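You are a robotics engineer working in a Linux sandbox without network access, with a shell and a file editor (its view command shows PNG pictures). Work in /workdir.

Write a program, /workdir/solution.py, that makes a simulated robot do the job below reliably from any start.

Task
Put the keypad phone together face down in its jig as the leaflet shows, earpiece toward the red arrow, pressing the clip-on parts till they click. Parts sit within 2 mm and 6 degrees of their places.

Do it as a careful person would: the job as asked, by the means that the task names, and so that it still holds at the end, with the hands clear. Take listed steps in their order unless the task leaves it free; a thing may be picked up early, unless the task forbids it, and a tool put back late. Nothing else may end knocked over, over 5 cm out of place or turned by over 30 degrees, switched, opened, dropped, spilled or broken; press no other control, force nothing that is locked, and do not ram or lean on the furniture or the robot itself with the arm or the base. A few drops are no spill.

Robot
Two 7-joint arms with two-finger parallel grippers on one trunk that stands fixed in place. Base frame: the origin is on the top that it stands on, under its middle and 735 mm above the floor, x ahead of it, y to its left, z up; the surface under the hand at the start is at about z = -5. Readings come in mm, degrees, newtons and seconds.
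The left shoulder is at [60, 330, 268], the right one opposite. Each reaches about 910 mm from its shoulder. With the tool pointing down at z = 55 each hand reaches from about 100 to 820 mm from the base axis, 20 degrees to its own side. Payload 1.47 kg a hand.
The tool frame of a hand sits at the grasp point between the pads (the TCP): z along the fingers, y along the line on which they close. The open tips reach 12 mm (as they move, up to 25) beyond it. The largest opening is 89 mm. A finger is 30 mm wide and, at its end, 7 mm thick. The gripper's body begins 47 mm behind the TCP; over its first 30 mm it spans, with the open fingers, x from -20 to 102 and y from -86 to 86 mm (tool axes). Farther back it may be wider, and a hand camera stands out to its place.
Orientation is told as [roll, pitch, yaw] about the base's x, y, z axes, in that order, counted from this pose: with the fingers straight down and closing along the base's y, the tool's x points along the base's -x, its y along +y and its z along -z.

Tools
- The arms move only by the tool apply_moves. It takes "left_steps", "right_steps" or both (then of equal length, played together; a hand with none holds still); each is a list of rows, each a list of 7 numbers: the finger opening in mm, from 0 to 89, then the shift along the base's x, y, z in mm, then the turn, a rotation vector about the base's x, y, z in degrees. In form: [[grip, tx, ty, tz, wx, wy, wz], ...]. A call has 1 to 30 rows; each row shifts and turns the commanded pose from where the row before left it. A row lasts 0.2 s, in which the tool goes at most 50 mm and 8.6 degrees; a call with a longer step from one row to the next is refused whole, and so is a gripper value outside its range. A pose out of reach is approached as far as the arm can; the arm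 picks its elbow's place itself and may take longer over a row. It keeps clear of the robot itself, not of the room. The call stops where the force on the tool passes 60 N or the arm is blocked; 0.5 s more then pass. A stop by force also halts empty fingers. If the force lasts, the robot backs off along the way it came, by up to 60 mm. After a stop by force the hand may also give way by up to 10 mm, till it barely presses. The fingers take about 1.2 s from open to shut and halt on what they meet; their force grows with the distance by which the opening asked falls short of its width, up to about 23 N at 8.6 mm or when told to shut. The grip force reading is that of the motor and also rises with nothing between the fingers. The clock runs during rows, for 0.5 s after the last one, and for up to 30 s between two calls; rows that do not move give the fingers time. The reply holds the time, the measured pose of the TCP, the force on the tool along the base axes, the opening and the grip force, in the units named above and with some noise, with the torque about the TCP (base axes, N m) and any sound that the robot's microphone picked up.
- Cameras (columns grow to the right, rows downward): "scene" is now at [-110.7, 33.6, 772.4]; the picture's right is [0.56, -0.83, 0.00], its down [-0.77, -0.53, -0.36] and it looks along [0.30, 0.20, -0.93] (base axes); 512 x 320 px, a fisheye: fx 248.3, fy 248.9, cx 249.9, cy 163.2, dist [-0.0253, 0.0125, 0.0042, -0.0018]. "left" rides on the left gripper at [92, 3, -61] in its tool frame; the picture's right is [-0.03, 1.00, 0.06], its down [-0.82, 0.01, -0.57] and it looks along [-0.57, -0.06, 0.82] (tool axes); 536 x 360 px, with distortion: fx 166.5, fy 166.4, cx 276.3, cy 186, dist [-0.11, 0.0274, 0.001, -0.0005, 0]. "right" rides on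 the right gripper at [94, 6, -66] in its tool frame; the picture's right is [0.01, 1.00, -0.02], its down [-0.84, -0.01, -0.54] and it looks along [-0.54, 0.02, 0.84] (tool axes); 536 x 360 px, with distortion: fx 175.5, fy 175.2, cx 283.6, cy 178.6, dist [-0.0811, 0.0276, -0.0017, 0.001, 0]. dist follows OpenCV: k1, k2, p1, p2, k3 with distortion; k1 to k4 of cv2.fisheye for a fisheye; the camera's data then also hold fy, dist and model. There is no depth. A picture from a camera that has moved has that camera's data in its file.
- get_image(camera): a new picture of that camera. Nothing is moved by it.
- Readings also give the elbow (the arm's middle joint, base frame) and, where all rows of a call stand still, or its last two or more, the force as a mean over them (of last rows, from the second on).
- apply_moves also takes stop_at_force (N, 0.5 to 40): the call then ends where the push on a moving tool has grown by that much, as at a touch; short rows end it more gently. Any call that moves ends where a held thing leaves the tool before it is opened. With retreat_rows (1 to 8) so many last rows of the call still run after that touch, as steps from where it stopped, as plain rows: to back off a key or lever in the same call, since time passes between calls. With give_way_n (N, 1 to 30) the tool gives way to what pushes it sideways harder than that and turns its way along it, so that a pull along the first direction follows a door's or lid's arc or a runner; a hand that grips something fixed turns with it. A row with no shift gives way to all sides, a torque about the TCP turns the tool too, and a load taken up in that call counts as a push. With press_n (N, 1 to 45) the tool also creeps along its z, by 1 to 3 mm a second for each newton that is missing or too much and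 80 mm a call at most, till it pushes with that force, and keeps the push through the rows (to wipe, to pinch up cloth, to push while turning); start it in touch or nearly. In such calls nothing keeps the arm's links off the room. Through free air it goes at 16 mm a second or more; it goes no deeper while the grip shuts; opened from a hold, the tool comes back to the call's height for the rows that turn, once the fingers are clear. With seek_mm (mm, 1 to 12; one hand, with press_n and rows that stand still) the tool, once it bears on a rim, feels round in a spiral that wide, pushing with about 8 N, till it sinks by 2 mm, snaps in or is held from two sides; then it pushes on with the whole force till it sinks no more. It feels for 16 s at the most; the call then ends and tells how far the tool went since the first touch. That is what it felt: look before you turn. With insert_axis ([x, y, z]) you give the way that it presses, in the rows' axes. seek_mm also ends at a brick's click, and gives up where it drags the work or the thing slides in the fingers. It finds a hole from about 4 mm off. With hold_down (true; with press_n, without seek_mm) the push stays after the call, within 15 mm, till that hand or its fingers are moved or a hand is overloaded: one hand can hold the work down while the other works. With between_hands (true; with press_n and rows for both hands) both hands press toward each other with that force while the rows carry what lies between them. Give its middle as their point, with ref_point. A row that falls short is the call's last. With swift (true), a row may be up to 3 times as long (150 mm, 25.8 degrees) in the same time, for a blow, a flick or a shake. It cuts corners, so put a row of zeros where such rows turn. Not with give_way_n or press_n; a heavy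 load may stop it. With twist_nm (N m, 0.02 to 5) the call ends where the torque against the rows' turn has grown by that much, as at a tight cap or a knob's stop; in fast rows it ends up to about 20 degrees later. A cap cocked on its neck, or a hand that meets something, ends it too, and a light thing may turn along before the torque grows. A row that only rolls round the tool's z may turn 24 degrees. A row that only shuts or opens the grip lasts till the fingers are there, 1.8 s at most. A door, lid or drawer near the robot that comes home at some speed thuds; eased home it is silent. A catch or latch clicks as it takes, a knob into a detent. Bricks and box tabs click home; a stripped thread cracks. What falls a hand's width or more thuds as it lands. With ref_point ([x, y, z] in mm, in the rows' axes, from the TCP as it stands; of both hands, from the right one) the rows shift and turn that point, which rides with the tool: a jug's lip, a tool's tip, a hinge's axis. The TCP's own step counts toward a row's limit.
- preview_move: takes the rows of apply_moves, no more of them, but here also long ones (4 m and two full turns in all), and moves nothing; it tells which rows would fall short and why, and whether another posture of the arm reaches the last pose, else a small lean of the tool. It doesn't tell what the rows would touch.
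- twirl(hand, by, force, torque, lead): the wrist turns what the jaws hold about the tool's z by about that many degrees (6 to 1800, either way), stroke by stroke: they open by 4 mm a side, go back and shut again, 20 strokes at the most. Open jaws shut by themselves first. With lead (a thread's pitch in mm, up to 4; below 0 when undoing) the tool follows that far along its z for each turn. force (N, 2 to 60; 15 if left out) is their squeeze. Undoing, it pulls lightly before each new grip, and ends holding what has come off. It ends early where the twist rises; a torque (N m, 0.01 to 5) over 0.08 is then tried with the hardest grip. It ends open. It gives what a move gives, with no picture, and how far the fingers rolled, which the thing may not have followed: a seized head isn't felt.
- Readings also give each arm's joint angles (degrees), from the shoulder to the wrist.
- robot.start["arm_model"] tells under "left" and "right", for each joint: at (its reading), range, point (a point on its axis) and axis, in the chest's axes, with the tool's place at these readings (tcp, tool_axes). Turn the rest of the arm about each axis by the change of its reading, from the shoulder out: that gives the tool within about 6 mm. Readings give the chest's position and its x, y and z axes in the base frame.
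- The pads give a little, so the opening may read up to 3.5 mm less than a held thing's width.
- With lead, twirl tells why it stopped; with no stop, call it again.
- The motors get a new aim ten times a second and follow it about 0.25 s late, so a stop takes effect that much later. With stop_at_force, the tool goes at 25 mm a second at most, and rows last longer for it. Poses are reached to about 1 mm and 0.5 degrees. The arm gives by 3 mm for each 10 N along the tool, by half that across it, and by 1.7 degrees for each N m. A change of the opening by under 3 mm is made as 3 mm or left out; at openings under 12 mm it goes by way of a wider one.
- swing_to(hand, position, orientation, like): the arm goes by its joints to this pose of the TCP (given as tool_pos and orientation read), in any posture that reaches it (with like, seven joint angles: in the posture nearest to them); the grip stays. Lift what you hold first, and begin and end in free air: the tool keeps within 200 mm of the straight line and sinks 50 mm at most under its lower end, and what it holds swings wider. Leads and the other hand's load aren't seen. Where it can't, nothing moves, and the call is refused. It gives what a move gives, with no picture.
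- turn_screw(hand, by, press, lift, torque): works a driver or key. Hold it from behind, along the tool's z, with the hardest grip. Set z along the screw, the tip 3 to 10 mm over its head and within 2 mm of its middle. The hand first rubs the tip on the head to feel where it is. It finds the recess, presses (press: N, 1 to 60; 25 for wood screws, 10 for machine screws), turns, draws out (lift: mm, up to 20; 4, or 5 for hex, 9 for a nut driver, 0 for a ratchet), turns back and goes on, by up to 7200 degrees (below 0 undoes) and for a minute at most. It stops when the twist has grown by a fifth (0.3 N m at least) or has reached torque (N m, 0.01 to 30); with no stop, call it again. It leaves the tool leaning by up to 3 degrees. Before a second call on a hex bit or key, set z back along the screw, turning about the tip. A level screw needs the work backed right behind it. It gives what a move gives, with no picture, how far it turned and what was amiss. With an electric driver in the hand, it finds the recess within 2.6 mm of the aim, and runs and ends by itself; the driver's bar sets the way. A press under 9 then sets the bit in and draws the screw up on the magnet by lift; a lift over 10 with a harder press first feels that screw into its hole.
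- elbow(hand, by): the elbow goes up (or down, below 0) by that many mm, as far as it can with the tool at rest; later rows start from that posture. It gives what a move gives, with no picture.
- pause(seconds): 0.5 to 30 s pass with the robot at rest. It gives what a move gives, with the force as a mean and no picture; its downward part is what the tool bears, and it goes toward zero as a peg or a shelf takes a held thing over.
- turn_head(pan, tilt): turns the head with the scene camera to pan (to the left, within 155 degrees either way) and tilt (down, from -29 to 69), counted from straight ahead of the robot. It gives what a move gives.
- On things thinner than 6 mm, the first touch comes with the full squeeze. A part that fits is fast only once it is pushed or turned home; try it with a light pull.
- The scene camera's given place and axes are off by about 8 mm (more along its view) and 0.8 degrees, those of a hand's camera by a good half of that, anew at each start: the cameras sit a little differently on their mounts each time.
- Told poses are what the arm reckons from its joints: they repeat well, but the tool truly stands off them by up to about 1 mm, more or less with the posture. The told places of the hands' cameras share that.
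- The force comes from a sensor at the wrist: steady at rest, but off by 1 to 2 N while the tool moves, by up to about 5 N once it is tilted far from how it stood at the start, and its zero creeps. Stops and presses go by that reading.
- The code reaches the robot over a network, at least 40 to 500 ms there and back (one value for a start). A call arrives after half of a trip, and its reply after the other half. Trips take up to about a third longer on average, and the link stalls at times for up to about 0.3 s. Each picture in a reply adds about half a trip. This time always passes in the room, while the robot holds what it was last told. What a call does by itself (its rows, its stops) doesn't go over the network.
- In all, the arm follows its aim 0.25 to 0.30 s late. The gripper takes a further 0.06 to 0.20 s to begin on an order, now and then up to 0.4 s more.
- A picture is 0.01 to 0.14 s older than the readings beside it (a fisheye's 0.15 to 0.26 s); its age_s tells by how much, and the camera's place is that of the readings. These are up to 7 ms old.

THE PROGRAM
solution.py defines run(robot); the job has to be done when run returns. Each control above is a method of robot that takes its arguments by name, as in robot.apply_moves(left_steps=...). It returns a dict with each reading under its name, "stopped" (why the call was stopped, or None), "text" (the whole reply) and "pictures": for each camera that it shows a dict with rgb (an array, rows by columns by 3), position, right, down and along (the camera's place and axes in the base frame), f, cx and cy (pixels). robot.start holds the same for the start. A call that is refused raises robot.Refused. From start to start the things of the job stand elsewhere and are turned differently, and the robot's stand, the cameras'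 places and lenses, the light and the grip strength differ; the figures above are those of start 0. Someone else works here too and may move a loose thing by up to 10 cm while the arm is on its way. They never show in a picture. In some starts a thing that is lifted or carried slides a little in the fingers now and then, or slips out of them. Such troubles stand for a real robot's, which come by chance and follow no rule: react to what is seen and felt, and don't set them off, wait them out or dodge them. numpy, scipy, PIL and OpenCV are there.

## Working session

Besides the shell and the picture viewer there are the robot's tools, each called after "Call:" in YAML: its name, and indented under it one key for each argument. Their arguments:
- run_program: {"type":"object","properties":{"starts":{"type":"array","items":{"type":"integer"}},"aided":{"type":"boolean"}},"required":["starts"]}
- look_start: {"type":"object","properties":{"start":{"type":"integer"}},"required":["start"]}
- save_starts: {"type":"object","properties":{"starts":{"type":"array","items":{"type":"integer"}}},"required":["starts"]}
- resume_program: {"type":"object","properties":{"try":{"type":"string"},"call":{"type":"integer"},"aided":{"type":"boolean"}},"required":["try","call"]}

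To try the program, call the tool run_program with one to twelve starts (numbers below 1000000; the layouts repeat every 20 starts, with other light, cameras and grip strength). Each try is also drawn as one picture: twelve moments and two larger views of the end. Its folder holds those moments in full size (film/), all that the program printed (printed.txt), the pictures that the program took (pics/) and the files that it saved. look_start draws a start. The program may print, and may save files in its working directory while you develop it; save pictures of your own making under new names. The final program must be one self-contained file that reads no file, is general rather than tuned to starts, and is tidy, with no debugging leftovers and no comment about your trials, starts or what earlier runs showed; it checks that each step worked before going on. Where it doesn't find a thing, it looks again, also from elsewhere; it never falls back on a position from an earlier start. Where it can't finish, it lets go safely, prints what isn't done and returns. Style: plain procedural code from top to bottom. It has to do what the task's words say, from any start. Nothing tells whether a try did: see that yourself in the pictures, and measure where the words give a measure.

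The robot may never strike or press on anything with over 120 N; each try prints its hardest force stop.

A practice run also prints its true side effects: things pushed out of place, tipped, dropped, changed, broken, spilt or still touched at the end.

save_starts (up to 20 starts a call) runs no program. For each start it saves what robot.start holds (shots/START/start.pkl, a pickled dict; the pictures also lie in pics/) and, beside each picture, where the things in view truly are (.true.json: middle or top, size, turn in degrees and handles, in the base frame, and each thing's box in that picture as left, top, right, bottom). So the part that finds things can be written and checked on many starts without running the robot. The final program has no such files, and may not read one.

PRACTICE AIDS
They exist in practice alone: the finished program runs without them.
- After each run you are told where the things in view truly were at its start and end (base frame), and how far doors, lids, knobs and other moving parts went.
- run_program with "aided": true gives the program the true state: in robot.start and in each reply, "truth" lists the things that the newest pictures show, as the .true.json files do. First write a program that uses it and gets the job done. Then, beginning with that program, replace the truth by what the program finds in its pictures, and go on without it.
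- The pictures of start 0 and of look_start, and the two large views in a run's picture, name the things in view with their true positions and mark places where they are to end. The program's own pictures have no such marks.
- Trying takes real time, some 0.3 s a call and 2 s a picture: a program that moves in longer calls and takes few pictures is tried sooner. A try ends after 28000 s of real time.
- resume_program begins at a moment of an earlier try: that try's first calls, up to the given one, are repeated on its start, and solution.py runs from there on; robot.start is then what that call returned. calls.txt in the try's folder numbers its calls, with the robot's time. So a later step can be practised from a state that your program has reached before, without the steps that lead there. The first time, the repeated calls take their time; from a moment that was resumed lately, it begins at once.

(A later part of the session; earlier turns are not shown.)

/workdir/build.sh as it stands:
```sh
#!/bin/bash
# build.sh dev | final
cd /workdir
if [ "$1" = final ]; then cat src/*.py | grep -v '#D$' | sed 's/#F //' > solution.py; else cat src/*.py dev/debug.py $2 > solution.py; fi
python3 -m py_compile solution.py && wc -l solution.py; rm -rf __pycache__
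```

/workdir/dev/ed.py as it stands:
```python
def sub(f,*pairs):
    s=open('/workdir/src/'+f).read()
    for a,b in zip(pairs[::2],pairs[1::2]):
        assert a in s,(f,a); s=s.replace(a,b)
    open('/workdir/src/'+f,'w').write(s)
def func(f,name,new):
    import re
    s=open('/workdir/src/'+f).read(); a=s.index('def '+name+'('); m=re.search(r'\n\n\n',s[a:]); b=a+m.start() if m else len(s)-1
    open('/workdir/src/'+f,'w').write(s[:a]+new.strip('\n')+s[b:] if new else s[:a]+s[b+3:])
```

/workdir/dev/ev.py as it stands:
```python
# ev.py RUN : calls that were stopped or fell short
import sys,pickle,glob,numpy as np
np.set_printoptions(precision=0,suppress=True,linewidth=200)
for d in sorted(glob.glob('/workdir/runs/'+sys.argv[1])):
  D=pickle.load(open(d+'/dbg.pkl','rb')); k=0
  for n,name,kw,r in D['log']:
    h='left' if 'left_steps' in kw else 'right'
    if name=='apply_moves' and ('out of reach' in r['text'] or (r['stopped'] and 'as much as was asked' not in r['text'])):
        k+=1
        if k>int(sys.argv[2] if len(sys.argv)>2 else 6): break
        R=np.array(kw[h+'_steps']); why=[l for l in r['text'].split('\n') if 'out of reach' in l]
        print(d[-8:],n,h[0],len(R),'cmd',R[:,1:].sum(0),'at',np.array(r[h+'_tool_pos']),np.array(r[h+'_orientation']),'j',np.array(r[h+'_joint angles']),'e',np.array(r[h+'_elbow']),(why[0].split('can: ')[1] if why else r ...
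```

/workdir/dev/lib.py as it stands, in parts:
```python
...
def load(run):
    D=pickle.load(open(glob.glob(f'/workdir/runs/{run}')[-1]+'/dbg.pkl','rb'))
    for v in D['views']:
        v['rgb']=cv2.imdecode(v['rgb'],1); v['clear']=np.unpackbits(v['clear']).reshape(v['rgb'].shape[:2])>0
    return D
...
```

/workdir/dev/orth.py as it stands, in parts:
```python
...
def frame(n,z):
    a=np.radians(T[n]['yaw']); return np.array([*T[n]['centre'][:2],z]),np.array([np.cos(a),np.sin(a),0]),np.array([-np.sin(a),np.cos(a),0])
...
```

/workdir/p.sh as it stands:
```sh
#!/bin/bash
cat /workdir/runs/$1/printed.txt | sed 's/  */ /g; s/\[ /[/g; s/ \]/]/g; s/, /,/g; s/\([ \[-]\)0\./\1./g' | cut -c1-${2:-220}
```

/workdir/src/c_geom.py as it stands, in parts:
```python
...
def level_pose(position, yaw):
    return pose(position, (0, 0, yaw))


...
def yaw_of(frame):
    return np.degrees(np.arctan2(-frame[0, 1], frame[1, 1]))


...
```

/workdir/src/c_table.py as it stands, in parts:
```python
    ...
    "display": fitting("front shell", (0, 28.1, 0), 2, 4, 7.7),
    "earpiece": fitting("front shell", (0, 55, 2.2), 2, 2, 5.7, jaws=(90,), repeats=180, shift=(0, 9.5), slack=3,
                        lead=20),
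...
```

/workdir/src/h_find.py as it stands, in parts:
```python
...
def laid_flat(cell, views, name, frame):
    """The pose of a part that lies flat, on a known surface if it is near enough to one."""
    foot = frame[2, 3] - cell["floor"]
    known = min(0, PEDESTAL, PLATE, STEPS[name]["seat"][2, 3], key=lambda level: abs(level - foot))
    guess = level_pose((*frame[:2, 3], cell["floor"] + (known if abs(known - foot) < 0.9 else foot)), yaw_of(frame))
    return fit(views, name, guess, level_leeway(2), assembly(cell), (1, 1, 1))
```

```bash
cd /workdir && python3 - <<'E'
exec(open('dev/ed.py').read())
sub('c_table.py','(0, 55, 2.2), 2, 2, 5.7, jaws=(90,), repeats=180, shift=(0, 9.5), slack=3,','(0, 55, 2.2), 2, 1.7, 5.7, jaws=(90,), repeats=180, shift=(0, 9.5), slack=3,')
sub('h_find.py','''    guess = level_pose((*frame[:2, 3], cell["floor"] + (known if abs(known - foot) < 0.9 else foot)), yaw_of(frame))
''','''    rise = np.clip(known - foot, -0.8, 0.8) * (abs(known - foot) < 1.5)
    guess = level_pose(frame[:3, 3] + (0, 0, rise), yaw_of(frame))
''')
E
./build.sh dev
```

```text
1792 solution.py
```

Call:
run_program:
  starts: [505,509,513,514,500,501,503,504]

```text
start 505: the program ran to its end; ended at 1103 s after 760 calls; force stops 0; side effects: none; picture: runs/050_start505/film.png
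truly, at the start (base frame, mm): front shell middle [266.0, 106.0, 21.0], turned -84.0 degrees; display middle [214.0, 209.0, 19.0], turned -94.0 degrees; keypad middle [289.0, 211.0, 19.0], turned -83.0 degrees; round menu key middle [212.0, 280.0, 19.0], turned -88.0 degrees; green call key middle [267.0, 282.0, 19.0], turned -88.0 degrees; red call key middle [322.0, 283.0, 19.0], turned -88.0 degrees; earpiece middle [351.0, 213.0, 18.0], turned 98.0 degrees; green circuit board middle [262.0, -109.0, 18.0], turned -101.0 degrees; camera middle [383.0, -95.0, 19.0], turned -88.0 degrees; ringer speaker middle [395.0, -162.0, 18.0], turned -49.0 degrees; rear frame middle [265.0, -194.0, 22.0], turned 92.0 degrees; small battery middle [401.0, -249.0, 19.0], turned -4.0 degrees; orange back cover middle [268.0, -281.0, 20.0], turned 92.0 degrees; keypad phone leaflet middle [570.0, 8.0, 129.0], turned -88.0 degrees; phone jig middle [300.0, 8.0, 17.0], turned -88.0 degrees; keypad phone parts board middle [305.0, 8.0, 11.0], turned -88.0 degrees
truly, at the end (base frame, mm): front shell middle [299.0, 7.0, 29.0], turned -88.0 degrees; rear frame middle [299.0, 7.0, 35.0], turned -88.0 degrees; orange back cover middle [299.0, 7.0, 41.0], turned -88.0 degrees
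                                                                                                                                                                                                                                                                                                                                                                                                                                                                                                                                                                                                                                                                                                                                                                                                                                                                                                                                                                                                                                                                                                                                                                                                                                                                                                                                                                                                                                                                                                                                                                                                                                                                                                                                                                                                                                                                                                                                                                                                                                                                                                                                                                                                                                                                                                                                                                                                                                                                                                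                                                                         real 1340 cpu 40 views 105

start 509: the program ran to its end; ended at 1240 s after 754 calls; force stops 0; side effects: none; picture: runs/050_start509/film.png
truly, at the start (base frame, mm): front shell middle [327.0, 120.0, 16.0], turned -91.0 degrees; display middle [272.0, 230.0, 14.0], turned -99.0 degrees; keypad middle [347.0, 225.0, 14.0], turned -88.0 degrees; round menu key middle [276.0, 301.0, 14.0], turned -93.0 degrees; green call key middle [331.0, 297.0, 14.0], turned -93.0 degrees; red call key middle [386.0, 294.0, 14.0], turned -93.0 degrees; earpiece middle [414.0, 221.0, 13.0], turned -130.0 degrees; green circuit board middle [294.0, -85.0, 12.0], turned 105.0 degrees; camera middle [413.0, -88.0, 13.0], turned -93.0 degrees; ringer speaker middle [415.0, -159.0, 13.0], turned 69.0 degrees; rear frame middle [288.0, -176.0, 17.0], turned 87.0 degrees; small battery middle [411.0, -246.0, 13.0], turned -170.0 degrees; orange back cover middle [292.0, -263.0, 15.0], turned 89.0 degrees; phone jig middle [340.0, 21.0, 12.0], turned -93.0 degrees; keypad phone leaflet middle [607.0, 7.0, 123.0], turned -93.0 degrees; keypad phone parts board middle [345.0, 21.0, 6.0], turned -93.0 degrees
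truly, at the end (base frame, mm): front shell middle [340.0, 22.0, 24.0], turned -93.0 degrees; green circuit board middle [340.0, 22.0, 28.0], turned -93.0 degrees; ringer speaker middle [298.0, 24.0, 31.0], turned 87.0 degrees; rear frame middle [340.0, 22.0, 29.0], turned -93.0 degrees; small battery middle [342.0, 22.0, 34.0], turned -93.0 degrees; orange back cover middle [340.0, 22.0, 35.0], turned -93.0 degrees
                                                                                                                                                                                                                                                                                                                                                                                                                                                                                                                                                                                                                                                                                                                                                                                                                                                                                                                                                                                                                                                                                                                                                                                                                                                                                                                                                                                                                                                                                                                                                                                                                                                                                                                                                                                                                                                                                                                                                                                                                                                        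                                                                                                                                                                                                                                                                                                                                                                                                                                                                                                                 real 1717 cpu 43 views 111

start 513: the program ran to its end; ended at 1742 s after 1194 calls; force stops 0; side effects: none; picture: runs/050_start513/film.png
truly, at the start (base frame, mm): front shell middle [298.0, 65.0, 12.0], turned -93.0 degrees; display middle [238.0, 163.0, 10.0], turned -92.0 degrees; keypad middle [313.0, 169.0, 10.0], turned -81.0 degrees; round menu key middle [233.0, 234.0, 10.0], turned -86.0 degrees; green call key middle [288.0, 238.0, 10.0], turned -86.0 degrees; red call key middle [343.0, 242.0, 10.0], turned -86.0 degrees; earpiece middle [378.0, 174.0, 9.0], turned -86.0 degrees; green circuit board middle [305.0, -148.0, 8.0], turned 86.0 degrees; camera middle [423.0, -137.0, 9.0], turned 108.0 degrees; ringer speaker middle [440.0, -201.0, 9.0], turned -49.0 degrees; rear frame middle [319.0, -232.0, 13.0], turned 95.0 degrees; small battery middle [441.0, -287.0, 9.0], turned 33.0 degrees; orange back cover middle [324.0, -328.0, 11.0], turned -91.0 degrees; keypad phone leaflet middle [607.0, -34.0, 118.0], turned -88.0 degrees; phone jig middle [333.0, -34.0, 8.0], turned -86.0 degrees; keypad phone parts board middle [338.0, -34.0, 2.0], turned -86.0 degrees
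truly, at the end (base frame, mm): front shell middle [334.0, -34.0, 20.0], turned -86.0 degrees; green circuit board middle [334.0, -34.0, 24.0], turned -86.0 degrees; camera middle [379.0, -30.0, 27.0], turned 94.0 degrees; ringer speaker middle [292.0, -37.0, 27.0], turned -86.0 degrees; rear frame middle [334.0, -34.0, 25.0], turned -86.0 degrees; small battery middle [336.0, -33.0, 30.0], turned -86.0 degrees; orange back cover middle [334.0, -34.0, 31.0], turned -86.0 degrees
                                                                                                                                                                                                                                                                                                                                                                                                                                                                                                                                                                                                                                                                                                                                                                                                                                                                                                                                                                                                                                                                                                                                                                                                                                                                                                                                                                                                                                                                                                                                                                                                                                                                                                                                                                                                                                                                                                                                                                                        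                                                                                                                                                                                                                                                                                                                                                                                                                                                                                                                                                                                 real 2013 cpu 96 views 177

start 514: the program ran to its end; ended at 1367 s after 931 calls; force stops 0; side effects: none; picture: runs/050_start514/film.png
truly, at the start (base frame, mm): front shell middle [252.0, 137.0, 18.0], turned 104.0 degrees; display middle [198.0, 229.0, 16.0], turned -91.0 degrees; keypad middle [273.0, 230.0, 16.0], turned -85.0 degrees; round menu key middle [198.0, 300.0, 16.0], turned -90.0 degrees; green call key middle [253.0, 301.0, 16.0], turned -90.0 degrees; red call key middle [308.0, 301.0, 16.0], turned -90.0 degrees; earpiece middle [337.0, 231.0, 15.0], turned 101.0 degrees; green circuit board middle [239.0, -92.0, 14.0], turned 101.0 degrees; camera middle [364.0, -77.0, 15.0], turned -80.0 degrees; ringer speaker middle [370.0, -149.0, 15.0], turned -82.0 degrees; rear frame middle [256.0, -173.0, 18.0], turned 94.0 degrees; small battery middle [369.0, -237.0, 15.0], turned 161.0 degrees; orange back cover middle [241.0, -263.0, 16.0], turned 90.0 degrees; keypad phone leaflet middle [554.0, 27.0, 126.0], turned -90.0 degrees; phone jig middle [279.0, 26.0, 13.0], turned -90.0 degrees; keypad phone parts board middle [284.0, 26.0, 7.0], turned -90.0 degrees
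truly, at the end (base frame, mm): front shell middle [280.0, 26.0, 26.0], turned -90.0 degrees; rear frame middle [280.0, 26.0, 31.0], turned -90.0 degrees; orange back cover middle [280.0, 26.0, 37.0], turned -90.0 degrees
                                                                                                                                                                                                                                                                                                                                                                                                                                                                                                                                                                                                                                                                                                                                                                                                                                                                                                                                                                                                                                                                                                                                                                                                                                                                                                                                                                                                                                                                                                                                                                                                                                                                                                                                                                                                                                                                                                                                                                                                                                                                                                                                                                                                                                                              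                                                                                                                                                                                                                                                                                                           real 1691 cpu 54 views 126

start 500: the program ran to its end; ended at 1197 s after 825 calls; force stops 0; side effects: none; picture: runs/050_start500/film.png
truly, at the start (base frame, mm): front shell middle [300.0, 143.0, 17.0], turned 91.0 degrees; display middle [258.0, 249.0, 15.0], turned 103.0 degrees; keypad middle [333.0, 228.0, 15.0], turned -92.0 degrees; round menu key middle [267.0, 308.0, 15.0], turned -97.0 degrees; green call key middle [322.0, 301.0, 15.0], turned -97.0 degrees; red call key middle [376.0, 295.0, 15.0], turned -97.0 degrees; earpiece middle [398.0, 221.0, 14.0], turned -97.0 degrees; green circuit board middle [258.0, -82.0, 13.0], turned -94.0 degrees; camera middle [378.0, -90.0, 14.0], turned 65.0 degrees; ringer speaker middle [387.0, -163.0, 14.0], turned 68.0 degrees; rear frame middle [250.0, -169.0, 18.0], turned 83.0 degrees; small battery middle [368.0, -246.0, 15.0], turned 7.0 degrees; orange back cover middle [231.0, -251.0, 16.0], turned -96.0 degrees; keypad phone leaflet middle [584.0, -23.0, 128.0], turned -96.0 degrees; phone jig middle [314.0, 25.0, 13.0], turned -97.0 degrees; keypad phone parts board middle [319.0, 25.0, 7.0], turned -97.0 degrees
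truly, at the end (base frame, mm): front shell middle [314.0, 26.0, 25.0], turned -97.0 degrees; camera middle [359.0, 20.0, 32.0], turned 83.0 degrees; rear frame middle [314.0, 26.0, 31.0], turned -97.0 degrees; orange back cover middle [314.0, 26.0, 37.0], turned -97.0 degrees
                                                                                                                                                                                                                                                                                                                                                                                                                                                                                                                                                                                                                                                                                                                                                                                                                                                                                                                                                                                                                                                                                                                                                                                                                                                                                                                                                                                                                                                                                                                                                                                                                                                                                                                                                                                                                                                                                                                                                                                                                                                                                                                                                                                                      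                                                                                                                                                                                                                                                                                                                                                                   real 1682 cpu 46 views 102

start 501: the program ran to its end; ended at 2095 s after 1173 calls; force stops 0; side effects: kp jig was pushed out of place; picture: runs/050_start501/film.png
truly, at the start (base frame, mm): front shell middle [281.0, 60.0, 16.0], turned 97.0 degrees; display middle [220.0, 140.0, 14.0], turned -81.0 degrees; keypad middle [297.0, 161.0, 14.0], turned -80.0 degrees; round menu key middle [216.0, 225.0, 14.0], turned -85.0 degrees; green call key middle [270.0, 230.0, 14.0], turned -85.0 degrees; red call key middle [325.0, 235.0, 14.0], turned -85.0 degrees; earpiece middle [359.0, 169.0, 13.0], turned 76.0 degrees; green circuit board middle [290.0, -151.0, 13.0], turned -95.0 degrees; camera middle [411.0, -135.0, 14.0], turned 96.0 degrees; ringer speaker middle [426.0, -201.0, 13.0], turned -80.0 degrees; rear frame middle [287.0, -246.0, 17.0], turned 91.0 degrees; small battery middle [437.0, -296.0, 14.0], turned -149.0 degrees; orange back cover middle [292.0, -329.0, 15.0], turned 91.0 degrees; keypad phone leaflet middle [587.0, 9.0, 122.0], turned -84.0 degrees; phone jig middle [321.0, -41.0, 12.0], turned -85.0 degrees; keypad phone parts board middle [326.0, -41.0, 6.0], turned -85.0 degrees
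truly, at the end (base frame, mm): front shell middle [410.0, 78.0, 24.0], turned -56.0 degrees; rear frame middle [410.0, 78.0, 30.0], turned -57.0 degrees; orange back cover middle [410.0, 78.0, 36.0], turned -57.0 degrees
                                                                                                                                                                                                                                                                                                                                                                                                                                                                                                                                                                                                                                                                                                                                                                                                                                                                                                                                                                                                                                                                                                                                                                                                                                                                                                                                                                                                                                                                                                                                                                                                                                                                                                                                                                                                                                                                                                                                                                                                                                                                                                                                                                                                                                                              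                                                                                                                                                                                                                                                                                                          real 3224 cpu 359 views 221

start 503: the program ran to its end; ended at 1152 s after 755 calls; force stops 0; side effects: none; picture: runs/050_start503/film.png
truly, at the start (base frame, mm): front shell middle [316.0, 119.0, 18.0], turned 91.0 degrees; display middle [285.0, 223.0, 16.0], turned -102.0 degrees; keypad middle [360.0, 214.0, 16.0], turned -91.0 degrees; round menu key middle [293.0, 293.0, 16.0], turned -96.0 degrees; green call key middle [348.0, 287.0, 16.0], turned -96.0 degrees; red call key middle [402.0, 281.0, 16.0], turned -96.0 degrees; earpiece middle [426.0, 209.0, 15.0], turned -120.0 degrees; green circuit board middle [295.0, -95.0, 14.0], turned 77.0 degrees; camera middle [410.0, -102.0, 15.0], turned -96.0 degrees; ringer speaker middle [408.0, -175.0, 15.0], turned 119.0 degrees; rear frame middle [280.0, -183.0, 18.0], turned 84.0 degrees; small battery middle [399.0, -258.0, 15.0], turned -9.0 degrees; orange back cover middle [270.0, -271.0, 16.0], turned 84.0 degrees; phone jig middle [342.0, 11.0, 13.0], turned -96.0 degrees; keypad phone parts board middle [347.0, 10.0, 7.0], turned -96.0 degrees; keypad phone leaflet middle [614.0, -19.0, 120.0], turned -96.0 degrees
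truly, at the end (base frame, mm): front shell middle [343.0, 11.0, 26.0], turned -96.0 degrees; rear frame middle [343.0, 11.0, 31.0], turned -96.0 degrees; orange back cover middle [343.0, 11.0, 37.0], turned -96.0 degrees
                                                                                                                                                                                                                                                                                                                                                                                                                                                                                                                                                                                                                                                                                                                                                                                                                                                                                                                                                                                                                                                                                                                                                                                                                                                                                                                                                                                                                                                                                                                                                                                                                                                                                                                                                                                                                                                                                                                                                                                                                                                                                                                                                                                                                                                              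                                                                                                                                                                                                                                                                                                            real 1896 cpu 46 views 99

start 504: the program ran to its end; ended at 1075 s after 726 calls; force stops 0; side effects: none; picture: runs/050_start504/film.png
truly, at the start (base frame, mm): front shell middle [275.0, 137.0, 21.0], turned 96.0 degrees; display middle [226.0, 223.0, 19.0], turned -93.0 degrees; keypad middle [301.0, 227.0, 19.0], turned -82.0 degrees; round menu key middle [223.0, 294.0, 19.0], turned -87.0 degrees; green call key middle [278.0, 297.0, 19.0], turned -87.0 degrees; red call key middle [333.0, 299.0, 19.0], turned -87.0 degrees; earpiece middle [364.0, 232.0, 18.0], turned 103.0 degrees; green circuit board middle [279.0, -86.0, 17.0], turned 78.0 degrees; camera middle [398.0, -80.0, 19.0], turned 111.0 degrees; ringer speaker middle [415.0, -146.0, 18.0], turned -113.0 degrees; rear frame middle [284.0, -179.0, 22.0], turned -97.0 degrees; small battery middle [412.0, -239.0, 19.0], turned 177.0 degrees; orange back cover middle [292.0, -271.0, 20.0], turned 92.0 degrees; keypad phone leaflet middle [589.0, 36.0, 129.0], turned -89.0 degrees; phone jig middle [315.0, 23.0, 17.0], turned -87.0 degrees; keypad phone parts board middle [320.0, 23.0, 11.0], turned -87.0 degrees
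truly, at the end (base frame, mm): front shell middle [317.0, 24.0, 29.0], turned -87.0 degrees; green circuit board middle [317.0, 24.0, 33.0], turned -87.0 degrees; camera middle [362.0, 26.0, 37.0], turned 93.0 degrees; ringer speaker middle [275.0, 22.0, 36.0], turned -87.0 degrees; rear frame middle [317.0, 24.0, 35.0], turned -87.0 degrees; small battery middle [319.0, 24.0, 40.0], turned -87.0 degrees; orange back cover middle [317.0, 24.0, 41.0], turned -87.0 degrees
                                                                                                                                                                                                                                                                                                                                                                                                                                                                                                                                                                                                                                                                                                                                                                                                                                                                                                                                                                                                                                                                                                                                                                                                                                                                                                                                                                                                                                                                                                                                                                                                                                                                                                                                                                                                                                                                                                                                                                                               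                                                                                                                                                                                                                                                                                                                                                                                                                                                                                                                                                                           real 1436 cpu 41 views 99
```

```bash
cd /workdir; cat > q.sh <<'E'
#!/bin/bash
for d in /workdir/runs/$1; do s=$(basename $d); echo "--- $s dabs $(grep -c dab $d/printed.txt) grips $(grep -c ' grip' $d/printed.txt) snaps $(grep -c SOUND $d/printed.txt)"; /workdir/p.sh $s ${2:-150} | grep -v -E "near |check (left|right)|sits|SOUND heard: snap$|locate|grip|sight|dab|pat|press|==|straighten|calib|per view| cal |survey front s.*red cal|real | seat .* \.[56]"; done
E
chmod +x q.sh; ./q.sh '050*'; python3 dev/ev.py '050*501' 30 | cut -c1-220
```

```text
--- 050_start500 dabs 44 grips 14 snaps 5
[17 v0] find_jig .95 [314.9 21.5 7.7 -96.9 .4]
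[56 v11] find_jig .9 [311.4 25.8 22.9 -96.8 .3]
display: stopped in row 2 (right hand): the held thing left the tool; the commanded pose is now the measured one
The phone is put together.
--- 050_start501 dabs 29 grips 18 snaps 5
[15 v0] find_jig .87 [325.5 -41.6 12.2 -84.5 .3]
[50 v11] find_jig .91 [326. -43.7 11.7 -84.7 .5]
ringer speaker: the fingers didn't close on the ringer speaker
[483 v74] check failed left jig .70 [.3 .5 -.1 -.2]
[485 v75] find_jig .91 [321.2 -39.1 11.2 -84.8 .6]
rear frame: the jig has been moved
[627 v92] set down rear frame [-140. 100.] pitch 0 cost (76,55)
rear frame: the part is caught
[637 v94] check failed right jig .10 [.6 .4 -.2 .1]
[639 v95] find_jig .81 [410.7 76.8 13.4 -56.6 1.3]
[669 v103] lay out rear frame left cost 14 width 56 depth 8.2 tilt 9
[672 v103] blocked 14.2
[672 v103] lay out rear frame left cost 26 width 56 depth 7.3 tilt 9
[676 v103] blocked 8.4
[676 v103] lay out rear frame left cost 34 width 56 depth 12.5 tilt 9
[680 v103] blocked 13.6
[680 v103] lay out rear frame left cost 37 width 56 depth 7.8 tilt 9
[684 v103] blocked 10.3
[684 v103] push rear frame left [-4. 45.] cost 54
[757 v112] check failed right jig .62 [-.7 -.2 -.2 .]
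[759 v113] find_jig .83 [410.2 77.9 11.3 -56.3 1.5]
[778 v119] lay out battery right cost 70 width 58 depth 7.2 tilt 0
[796 v119] set down battery [280. 100.] pitch 0 cost (16,0)
[815 v121] check failed right jig .63 [.1 -.3 .3 .1]
[817 v122] find_jig .83 [410. 78. 11.6 -56.3 1.5]
[829 v126] lay out battery right cost 9 width 58 depth 6.2 tilt 0
[837 v126] set down battery [50. 100.] pitch 0 cost (24,0)
[857 v128] check failed left jig .56 [-.2 . .2 -.]
[862 v129] find_jig .66 [409.9 76.3 12.8 123.5 .3]
[864 v130] find_jig .46 [280.8 -4.8 19.4 -174. .3]
[866 v131] find_jig .8 [410.3 78.1 11.5 -56.4 1.8]
[871 v133] check failed left jig .55 [-1.4 -.3 .1 -.3]
[873 v134] find_jig .68 [408.9 75.5 14.6 -56.1 1.]
[878 v135] find_jig .45 [280.7 -4.6 18.7 -173.9 .3]
[880 v136] find_jig .8 [410.1 78.4 11.4 -56.4 1.7]
[885 v138] check failed left jig .55 [-.9 -.3 . -.3]
[887 v139] find_jig .69 [408.9 75.5 14.3 -56.1 1.]
[889 v140] find_jig .47 [282. -4.5 20.2 -173.8 .4]
[891 v141] find_jig .8 [409.9 78.2 11.7 -56.3 1.9]
battery: the jig can't be measured
[896 v143] check failed left jig .58 [-1. -.1 -.1 -.3]
[901 v144] find_jig .67 [409. 75. 15. -56.2 1.]
[903 v145] find_jig .45 [283. -4.6 22.1 -174. .4]
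[905 v146] find_jig .8 [410.3 78.3 11.5 -56.3 1.7]
[910 v148] check failed left jig .56 [-1.2 -.3 . -.4]
[912 v149] find_jig .69 [409. 75.6 14.4 -56.1 1.1]
[917 v150] find_jig .45 [280.3 -5.2 18.4 -174.1 .4]
[919 v151] find_jig .8 [410.3 78.3 11.3 -56.3 1.6]
[924 v153] check failed left jig .56 [-1.2 -.5 .1 -.4]
[926 v154] find_jig .67 [409. 75.7 14.5 -56.2 .8]
[928 v155] find_jig .46 [281.4 -4.5 19.9 -174.1 .4]
[930 v156] find_jig .8 [410.1 78.1 11.5 -56.3 1.7]
battery: the jig can't be measured
[935 v158] check failed left jig .56 [-1.1 -.3 .1 -.3]
[937 v159] find_jig .66 [408.6 74.8 15.2 -56.2 .9]
[942 v160] find_jig .46 [278.9 -5.1 16.7 -173.9 .3]
[944 v161] find_jig .8 [410.2 78.1 11. -56.3 1.7]
[949 v163] check failed left jig .56 [-1.3 -.3 .1 -.3]
[951 v164] find_jig .66 [408.6 75.2 15. -56.1 1.]
[953 v165] find_jig .46 [281.5 -4.5 20. -173.8 .5]
[955 v166] find_jig .8 [410.4 78.3 11.6 -56.3 1.8]
[960 v168] check failed left jig .56 [-1.4 -.5 .2 -.3]
[965 v169] find_jig .67 [408.9 75.2 14.6 -56.2 .8]
[967 v170] find_jig .46 [279.9 -4.5 17.9 -174. .4]
[969 v171] find_jig .8 [410.1 78. 11.2 -56.4 1.9]
battery: the jig can't be measured
[974 v173] check failed left jig .56 [-1.4 . .3 -.3]
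[976 v174] find_jig .68 [408.9 75.4 14.6 -56.2 .9]
[981 v175] find_jig .47 [281. -4.7 19.2 -174. .3]
[983 v176] find_jig .8 [410.2 78.1 11.6 -56.4 1.9]
[988 v178] check failed left jig .56 [-1.2 -.1 .1 -.3]
[990 v179] find_jig .69 [408.8 75.5 14.8 -56.2 1.]
[992 v180] find_jig .45 [280.9 -5. 18.8 -174. .4]
[994 v181] find_jig .8 [410.1 78.4 11.5 -56.4 1.8]
[999 v183] check failed left jig .55 [-.9 -.3 .1 -.3]
[1004 v184] find_jig .68 [408.9 75.5 14.7 -56.2 .8]
[1006 v185] find_jig .47 [281.3 -5. 19.7 -173.9 .3]
[1008 v186] find_jig .8 [410.4 78.2 11.3 -56.3 1.7]
battery: the jig can't be measured
[1013 v188] check failed left jig .56 [-1.3 -.5 .2 -.3]
[1015 v189] find_jig .68 [408.9 76. 13.9 -56.1 .7]
[1020 v190] find_jig .45 [281.1 -4.1 19.3 -173.9 .3]
[1022 v191] find_jig .8 [410.2 78.3 11.3 -56.4 1.8]
[1027 v193] check failed left jig .54 [-1. -.4 .2 -.3]
[1029 v194] find_jig .68 [409. 75.6 14.5 -56.1 1.1]
[1031 v195] find_jig .43 [281.9 -4.9 20.4 -174.1 .4]
[1033 v196] find_jig .8 [409.8 78.4 11.6 -56.4 1.8]
[1038 v198] check failed left jig .56 [-.8 -.1 .1 -.3]
[1043 v199] find_jig .66 [409.7 76.2 12.9 123.5 .4]
[1045 v200] find_jig .47 [281.1 -4.6 19.5 -174. .4]
[1047 v201] find_jig .8 [410.1 78.4 11.6 -56.3 1.8]
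battery: the jig can't be measured
[1052 v203] check failed left jig .55 [-1. -.4 .1 -.3]
[1054 v204] find_jig .68 [408.7 75.5 14.2 -56.2 .9]
[1059 v205] find_jig .48 [281.9 -4.2 20.6 -174. .4]
[1061 v206] find_jig .8 [410.1 78.1 11.5 -56.3 1.9]
The phone is put together.
--- 050_start503 dabs 52 grips 15 snaps 5
[12 v0] find_jig .93 [344.1 13.5 13.1 -96.3 .2]
[54 v11] find_jig .94 [343.5 13. 4.4 -96.8 .5]
The phone is put together.
--- 050_start504 dabs 25 grips 13 snaps 5
[15 v0] find_jig .94 [314.6 25.9 23.3 -87.1 .2]
[54 v11] find_jig .88 [312.4 27.4 21.1 -87.9 .2]
The phone is put together.
--- 050_start505 dabs 20 grips 13 snaps 5
[17 v0] find_jig .94 [300.3 14.4 24.3 -88.5 .4]
[59 v11] find_jig .93 [295. 1.4 18. -88.6 .4]
The phone is put together.
--- 050_start509 dabs 17 grips 17 snaps 5
[8 v0] find_jig .96 [343.1 26.4 16.9 -93.7 .3]
[53 v11] find_jig .91 [341.4 23.4 6.7 -93.5 .3]
[388 v64] lay out circuit board left cost 10 width 50 depth 4 tilt 0
circuit board: the fingers didn't close on the circuit board
[420 v68] lay out circuit board left cost 19 width 50 depth 4 tilt 0
circuit board: the fingers didn't close on the circuit board
[439 v72] lay out circuit board left cost 25 width 50 depth 4 tilt 0
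[453 v72] set down circuit board [108. 19.] pitch 0 cost (-8,-20)
circuit board: stopped in row 25 (left hand): the held thing left the tool; the commanded pose is now the measured one
[494 v80] seat earpiece .0 gap 8
[494 v80] seat display .0 gap 9
[494 v80] seat keypad .0 gap 9
[494 v80] seat round menu key .0 gap 9
[494 v80] seat green call key .0 gap 9
[494 v80] seat red call key .0 gap 9
The phone is put together.
--- 050_start513 dabs 33 grips 25 snaps 5
[18 v0] find_jig .92 [330.4 -35.1 8.4 -85.9 .3]
[56 v11] find_jig .96 [330.9 -30.3 6.6 -85.2 .3]
green call key: the green call key lies crosswise
[319 v49] lay out round menu key right cost 20 width 19 depth 2.0 tilt 4
round menu key: the fingers didn't close on the round menu key
[341 v53] lay out round menu key right cost 15 width 19 depth 2.8 tilt 6
[351 v53] set down round menu key [-105. -125.] pitch -9 cost (20,0)
round menu key: stopped in row 1 (right hand): the held thing left the tool; the commanded pose is now the measured one
[364 v57] push round menu key right [-6. 5.] cost 56
[403 v69] lay out round menu key right cost 13 width 19 depth 3.3 tilt 14
[411 v69] set down round menu key [-94. 100.] pitch 10 cost (19,0)
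[577 v93] push earpiece left [5. 6.] cost 41
[596 v97] push earpiece left [6. -5.] cost 97
[613 v101] lay out earpiece left cost 33 width 7 depth 2.1 tilt 10
earpiece: the fingers didn't close on the earpiece
[639 v105] lay out earpiece left cost 24 width 16 depth 5.1 tilt 10
[645 v105] set down earpiece [-146. 100.] pitch 163 cost (18,0)
[670 v111] lay out earpiece left cost 14 width 16 depth 3.2 tilt 11
earpiece: stopped in row 1 (left hand): the held thing left the tool; the commanded pose is now the measured one
[696 v115] lay out earpiece left cost 11 width 16 depth 3.1 tilt 11
earpiece: the fingers didn't close on the earpiece
[717 v119] lay out earpiece left cost 16 width 7 depth 3.5 tilt 11
[723 v119] set down earpiece [-197. 100.] pitch 176 cost (15,0)
[753 v123] lay out earpiece right cost 19 width 7 depth 15.2 tilt 2
[761 v123] set down earpiece [-248. 100.] pitch 91 cost (30,0)
[786 v127] lay out earpiece left cost 24 width 7 depth 3.8 tilt 10
earpiece: stopped in row 2 (left hand): the held thing left the tool; the commanded pose is now the measured one
[843 v135] lay out earpiece left cost 9 width 7 depth 3.2 tilt 10
[862 v135] set down earpiece [-201. 100.] pitch 162 cost (57,0)
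The phone is put together.
--- 050_start514 dabs 27 grips 19 snaps 5
[12 v0] find_jig .92 [279.8 24.7 16.2 -89.2 .6]
[51 v11] find_jig .88 [278. 30.1 11.7 -89.8 .2]
front shell: stopped in row 11 (left hand): the held thing left the tool; the commanded pose is now the measured one
earpiece: stopped in row 15 (left hand): the held thing left the tool; the commanded pose is now the measured one
[443 v71] lay out earpiece left cost 9 width 7 depth 5.0 tilt 4
[449 v71] set down earpiece [-113. 100.] pitch 7 cost (13,0)
[516 v80] blocked 1.5
[516 v80] lay out circuit board right cost 27 width 50 depth 4 tilt 0
[528 v80] set down circuit board [118. 28.] pitch 0 cost (-12,-20)
[585 v87] lay out circuit board right cost 9 width 50 depth 4 tilt 0
[597 v87] set down circuit board [118. -40.] pitch 0 cost (-7,-20)
The phone is put together.
```

```bash
cd /workdir && ./p.sh 050_start501 150 | awk '/== camera/{f=1} /== battery/{f=0} f' | grep -v near | head -42; cat > dev/lp.py <<'E'
# lp.py RUN a b : calls with absolute positions
import sys,pickle,glob,numpy as np
np.set_printoptions(precision=0,suppress=True,linewidth=200)
D=pickle.load(open(glob.glob('/workdir/runs/'+sys.argv[1])[-1]+'/dbg.pkl','rb'))
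for n,name,kw,r in D['log']:
    if int(sys.argv[2])<=n<=int(sys.argv[3]):
        if name!='apply_moves': print(n,name,kw.get('camera',kw.get('hand'))); continue
        h='left' if 'left_steps' in kw else 'right'; R=np.array(kw[h+'_steps'])
        snd=[l for l in r['text'].split('\n') if 'heard' in l]
        print(n,h[0],len(R),'t',round(r['time_s']),'cmd',R[:,[1,2,3,6]].sum(0),'at',np.array(r[h+'_tool_pos']),round(r[h+'_orientation'][2]),'F',np.array(r[h+'_force']),'w',r[h+'_grip_width'],kw.get('stop_at_force',''),(r['stopped'] or '')[:60],*snd)
E
python3 dev/lp.py 050_start501 610 637
```

```text
[532 v82] == camera
[540 v84] locate camera left .96 [410.6 -133.3 14.8 -83.5 2.7] foot 8.91 
[550 v84] grip left 11.8 [-.2 -.3 -.1] 1.0
[554 v85] sight jig .52 [-.5 -.4 .1 -.3] held [.2 .3 .1 -.1 .1 -.] [.76 .78] 
[556 v85] dab [. .] [.2 .4 1.3 -.] 1.5
[558 v85] dab [. .] [.4 -.4 1.2 -.] 1.5
[566 v87] locate camera left .96 [366.6 -35.4 33.3 -85.4 2.] foot 27.85 jig .68 [.4 .3 -.5 .2]
[566 v87] sits? [.05 -.03 1.85 . -. -.81]
[569 v87] pat [-.3 .2 2.1]
[585 v87] SOUND heard: snap
[585 v87] press 16 [-3.8 5. 38.5]
[587 v87] pat [.1 .2 .8]
[588 v87] == rear frame
[604 v89] check right jig .73 [-. -.5 .2 .4]
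[614 v91] locate rear frame right .81 [285.6 -244.6 17.6 90.7 .3] foot 8.0 
[622 v91] grip right 55.9 [.2 -.5 -.] 1.0
rear frame: the jig has been moved
[627 v92] set down rear frame [-140. 100.] pitch 0 cost (76,55)
rear frame: the part is caught
[637 v94] check failed right jig .10 [.6 .4 -.2 .1]
[639 v95] find_jig .81 [410.7 76.8 13.4 -56.6 1.3]
[643 v97] check right jig .79 [.2 .3 .2 -.1]
[647 v99] locate rear frame right .74 [408.5 113.2 33.8 -175. 19.5] foot 24.36 jig .55 [-.4 -.1 .1 .]
[664 v101] check left jig .75 [.4 .1 .2 -.1]
[669 v103] locate rear frame left .74 [408.4 113.5 33.5 -175. 19.5] foot 24.28 jig .59 [-.5 -. .4 .1]
[669 v103] lay out rear frame left cost 14 width 56 depth 8.2 tilt 9
[672 v103] blocked 14.2
[672 v103] lay out rear frame left cost 26 width 56 depth 7.3 tilt 9
[676 v103] blocked 8.4
[676 v103] lay out rear frame left cost 34 width 56 depth 12.5 tilt 9
[680 v103] blocked 13.6
[680 v103] lay out rear frame left cost 37 width 56 depth 7.8 tilt 9
[684 v103] blocked 10.3
[684 v103] push rear frame left [-4. 45.] cost 54
[696 v105] check left jig .77 [-.7 .2 -.4 -.2]
[701 v107] locate rear frame left .72 [397.6 155.6 26.5 -175.5 10.7] foot 17.4 
[708 v107] grip left 56.2 [.7 -.3 -.] 1.0
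[713 v108] sight jig .77 [-.4 .1 .2 .1] held [-.5 -.3 -.1 .2 . .1] [.72 .86] SLID [-.1 . -1.4 2.1 .6 .9] 
[715 v108] dab [. .] [.2 -.7 1.5 -.2] 1.5
[721 v110] locate rear frame left .93 [410.1 77.4 31.3 -56.6 .3] foot 22.13 jig .70 [.1 -.1 -.3 -.]
[721 v110] sits? [.73 .49 .53 -. -. -.28]
[724 v110] pat [-.3 .4 1.8]
610 r 2 t 906 cmd [-0. -0. -2.  0.] at [ 260. -202.   61.] -179 F [ 0.  0. -0.] w 88.8  
611 get_image right
612 r 4 t 908 cmd [ 26. -45.   2.   0.] at [ 286. -247.   63.] -179 F [ 0.  0. -0.] w 88.8  
613 r 2 t 909 cmd [ 0.  0. -2.  0.] at [ 286. -247.   61.] -179 F [ 0.  0. -0.] w 88.8  
614 get_image right
615 r 1 t 911 cmd [ 0.  0. 11.  0.] at [ 286. -247.   72.] -179 F [-0.  0. -0.] w 60.7  
616 r 3 t 912 cmd [-1.  2.  0. -0.] at [ 285. -244.   72.] -179 F [-0.  0. -0.] w 60.7  
617 r 3 t 913 cmd [  0.   0. -15.   0.] at [ 285. -244.   56.] -179 F [-0.  0. -0.] w 60.7  
618 r 10 t 916 cmd [  0.  -0. -23.   0.] at [ 285. -244.   34.] -179 F [-0.  0. -0.] w 60.7 4 
619 r 1 t 917 cmd [ 0. -0.  3.  0.] at [ 286. -244.   36.] -179 F [-0.  0. -0.] w 60.7  
620 r 2 t 918 cmd [ 0.  0. -3. -0.] at [ 286. -244.   33.] -179 F [ 0.  0. -0.] w 60.7 4 
621 r 1 t 919 cmd [ 0.  0.  0. -0.] at [ 286. -244.   33.] -179 F [-0.  0.  0.] w 55.9  
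622 r 2 t 920 cmd [0. 0. 0. 0.] at [ 286. -244.   33.] -179 F [-0.  0.  0.] w 55.9  
623 r 4 t 922 cmd [ 0.  0. 12. -0.] at [ 286. -244.   46.] -179 F [-0.  0. -1.] w 55.9 6 
624 r 26 t 928 cmd [ 35. 205.  16. 185.] at [321. -41.  61.] 5 F [ 0. -1.  0.] w 55.9  
625 r 4 t 929 cmd [-0.  1. -7.  0.] at [321. -41.  61.] 5 F [-0. -1.  0.] w 55.9 4 stopped in row 3 (right hand): the force on the tool changed
626 r 1 t 930 cmd [0. 0. 1. 0.] at [321. -41.  62.] 6 F [-0.  0. -1.] w 55.9  
627 get_image right
628 r 1 t 931 cmd [ 0.  0. -0.  0.] at [321. -41.  62.] 6 F [-0.  0. -1.] w 55.9 6 
629 r 15 t 935 cmd [ 87. 147. -18. -90.] at [412. 109.  57.] -83 F [-3. -6. 21.] w 55.9  
630 r 2 t 936 cmd [ 0.  0. -6.  0.] at [412. 110.  57.] -84 F [-1.  1.  0.] w 55.9 6 stopped in row 2 (right hand): the force on the tool changed
631 r 13 t 937 cmd [ -3.  -3. -19.  -1.] at [412. 110.  57.] -83 F [-1.  1.  0.] w 55.9 6 stopped in row 5 (right hand): the force on the tool changed
632 r 1 t 939 cmd [ 0.  0.  0. -0.] at [412. 109.  57.] -83 F [-0.  0. -0.] w 62.2  
633 r 5 t 941 cmd [ 0.  0. 21. -0.] at [412. 110.  78.] -83 F [-0.  1. -0.] w 62.2  
634 r 14 t 944 cmd [ -63. -147.   -3.   89.] at [349. -36.  76.] 5 F [-0.  0. -0.] w 88.8  
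635 get_image right
636 r 3 t 946 cmd [-27.  -3.   0.   0.] at [322. -40.  76.] 5 F [-0.  0. -0.] w 88.8  
637 get_image right
```

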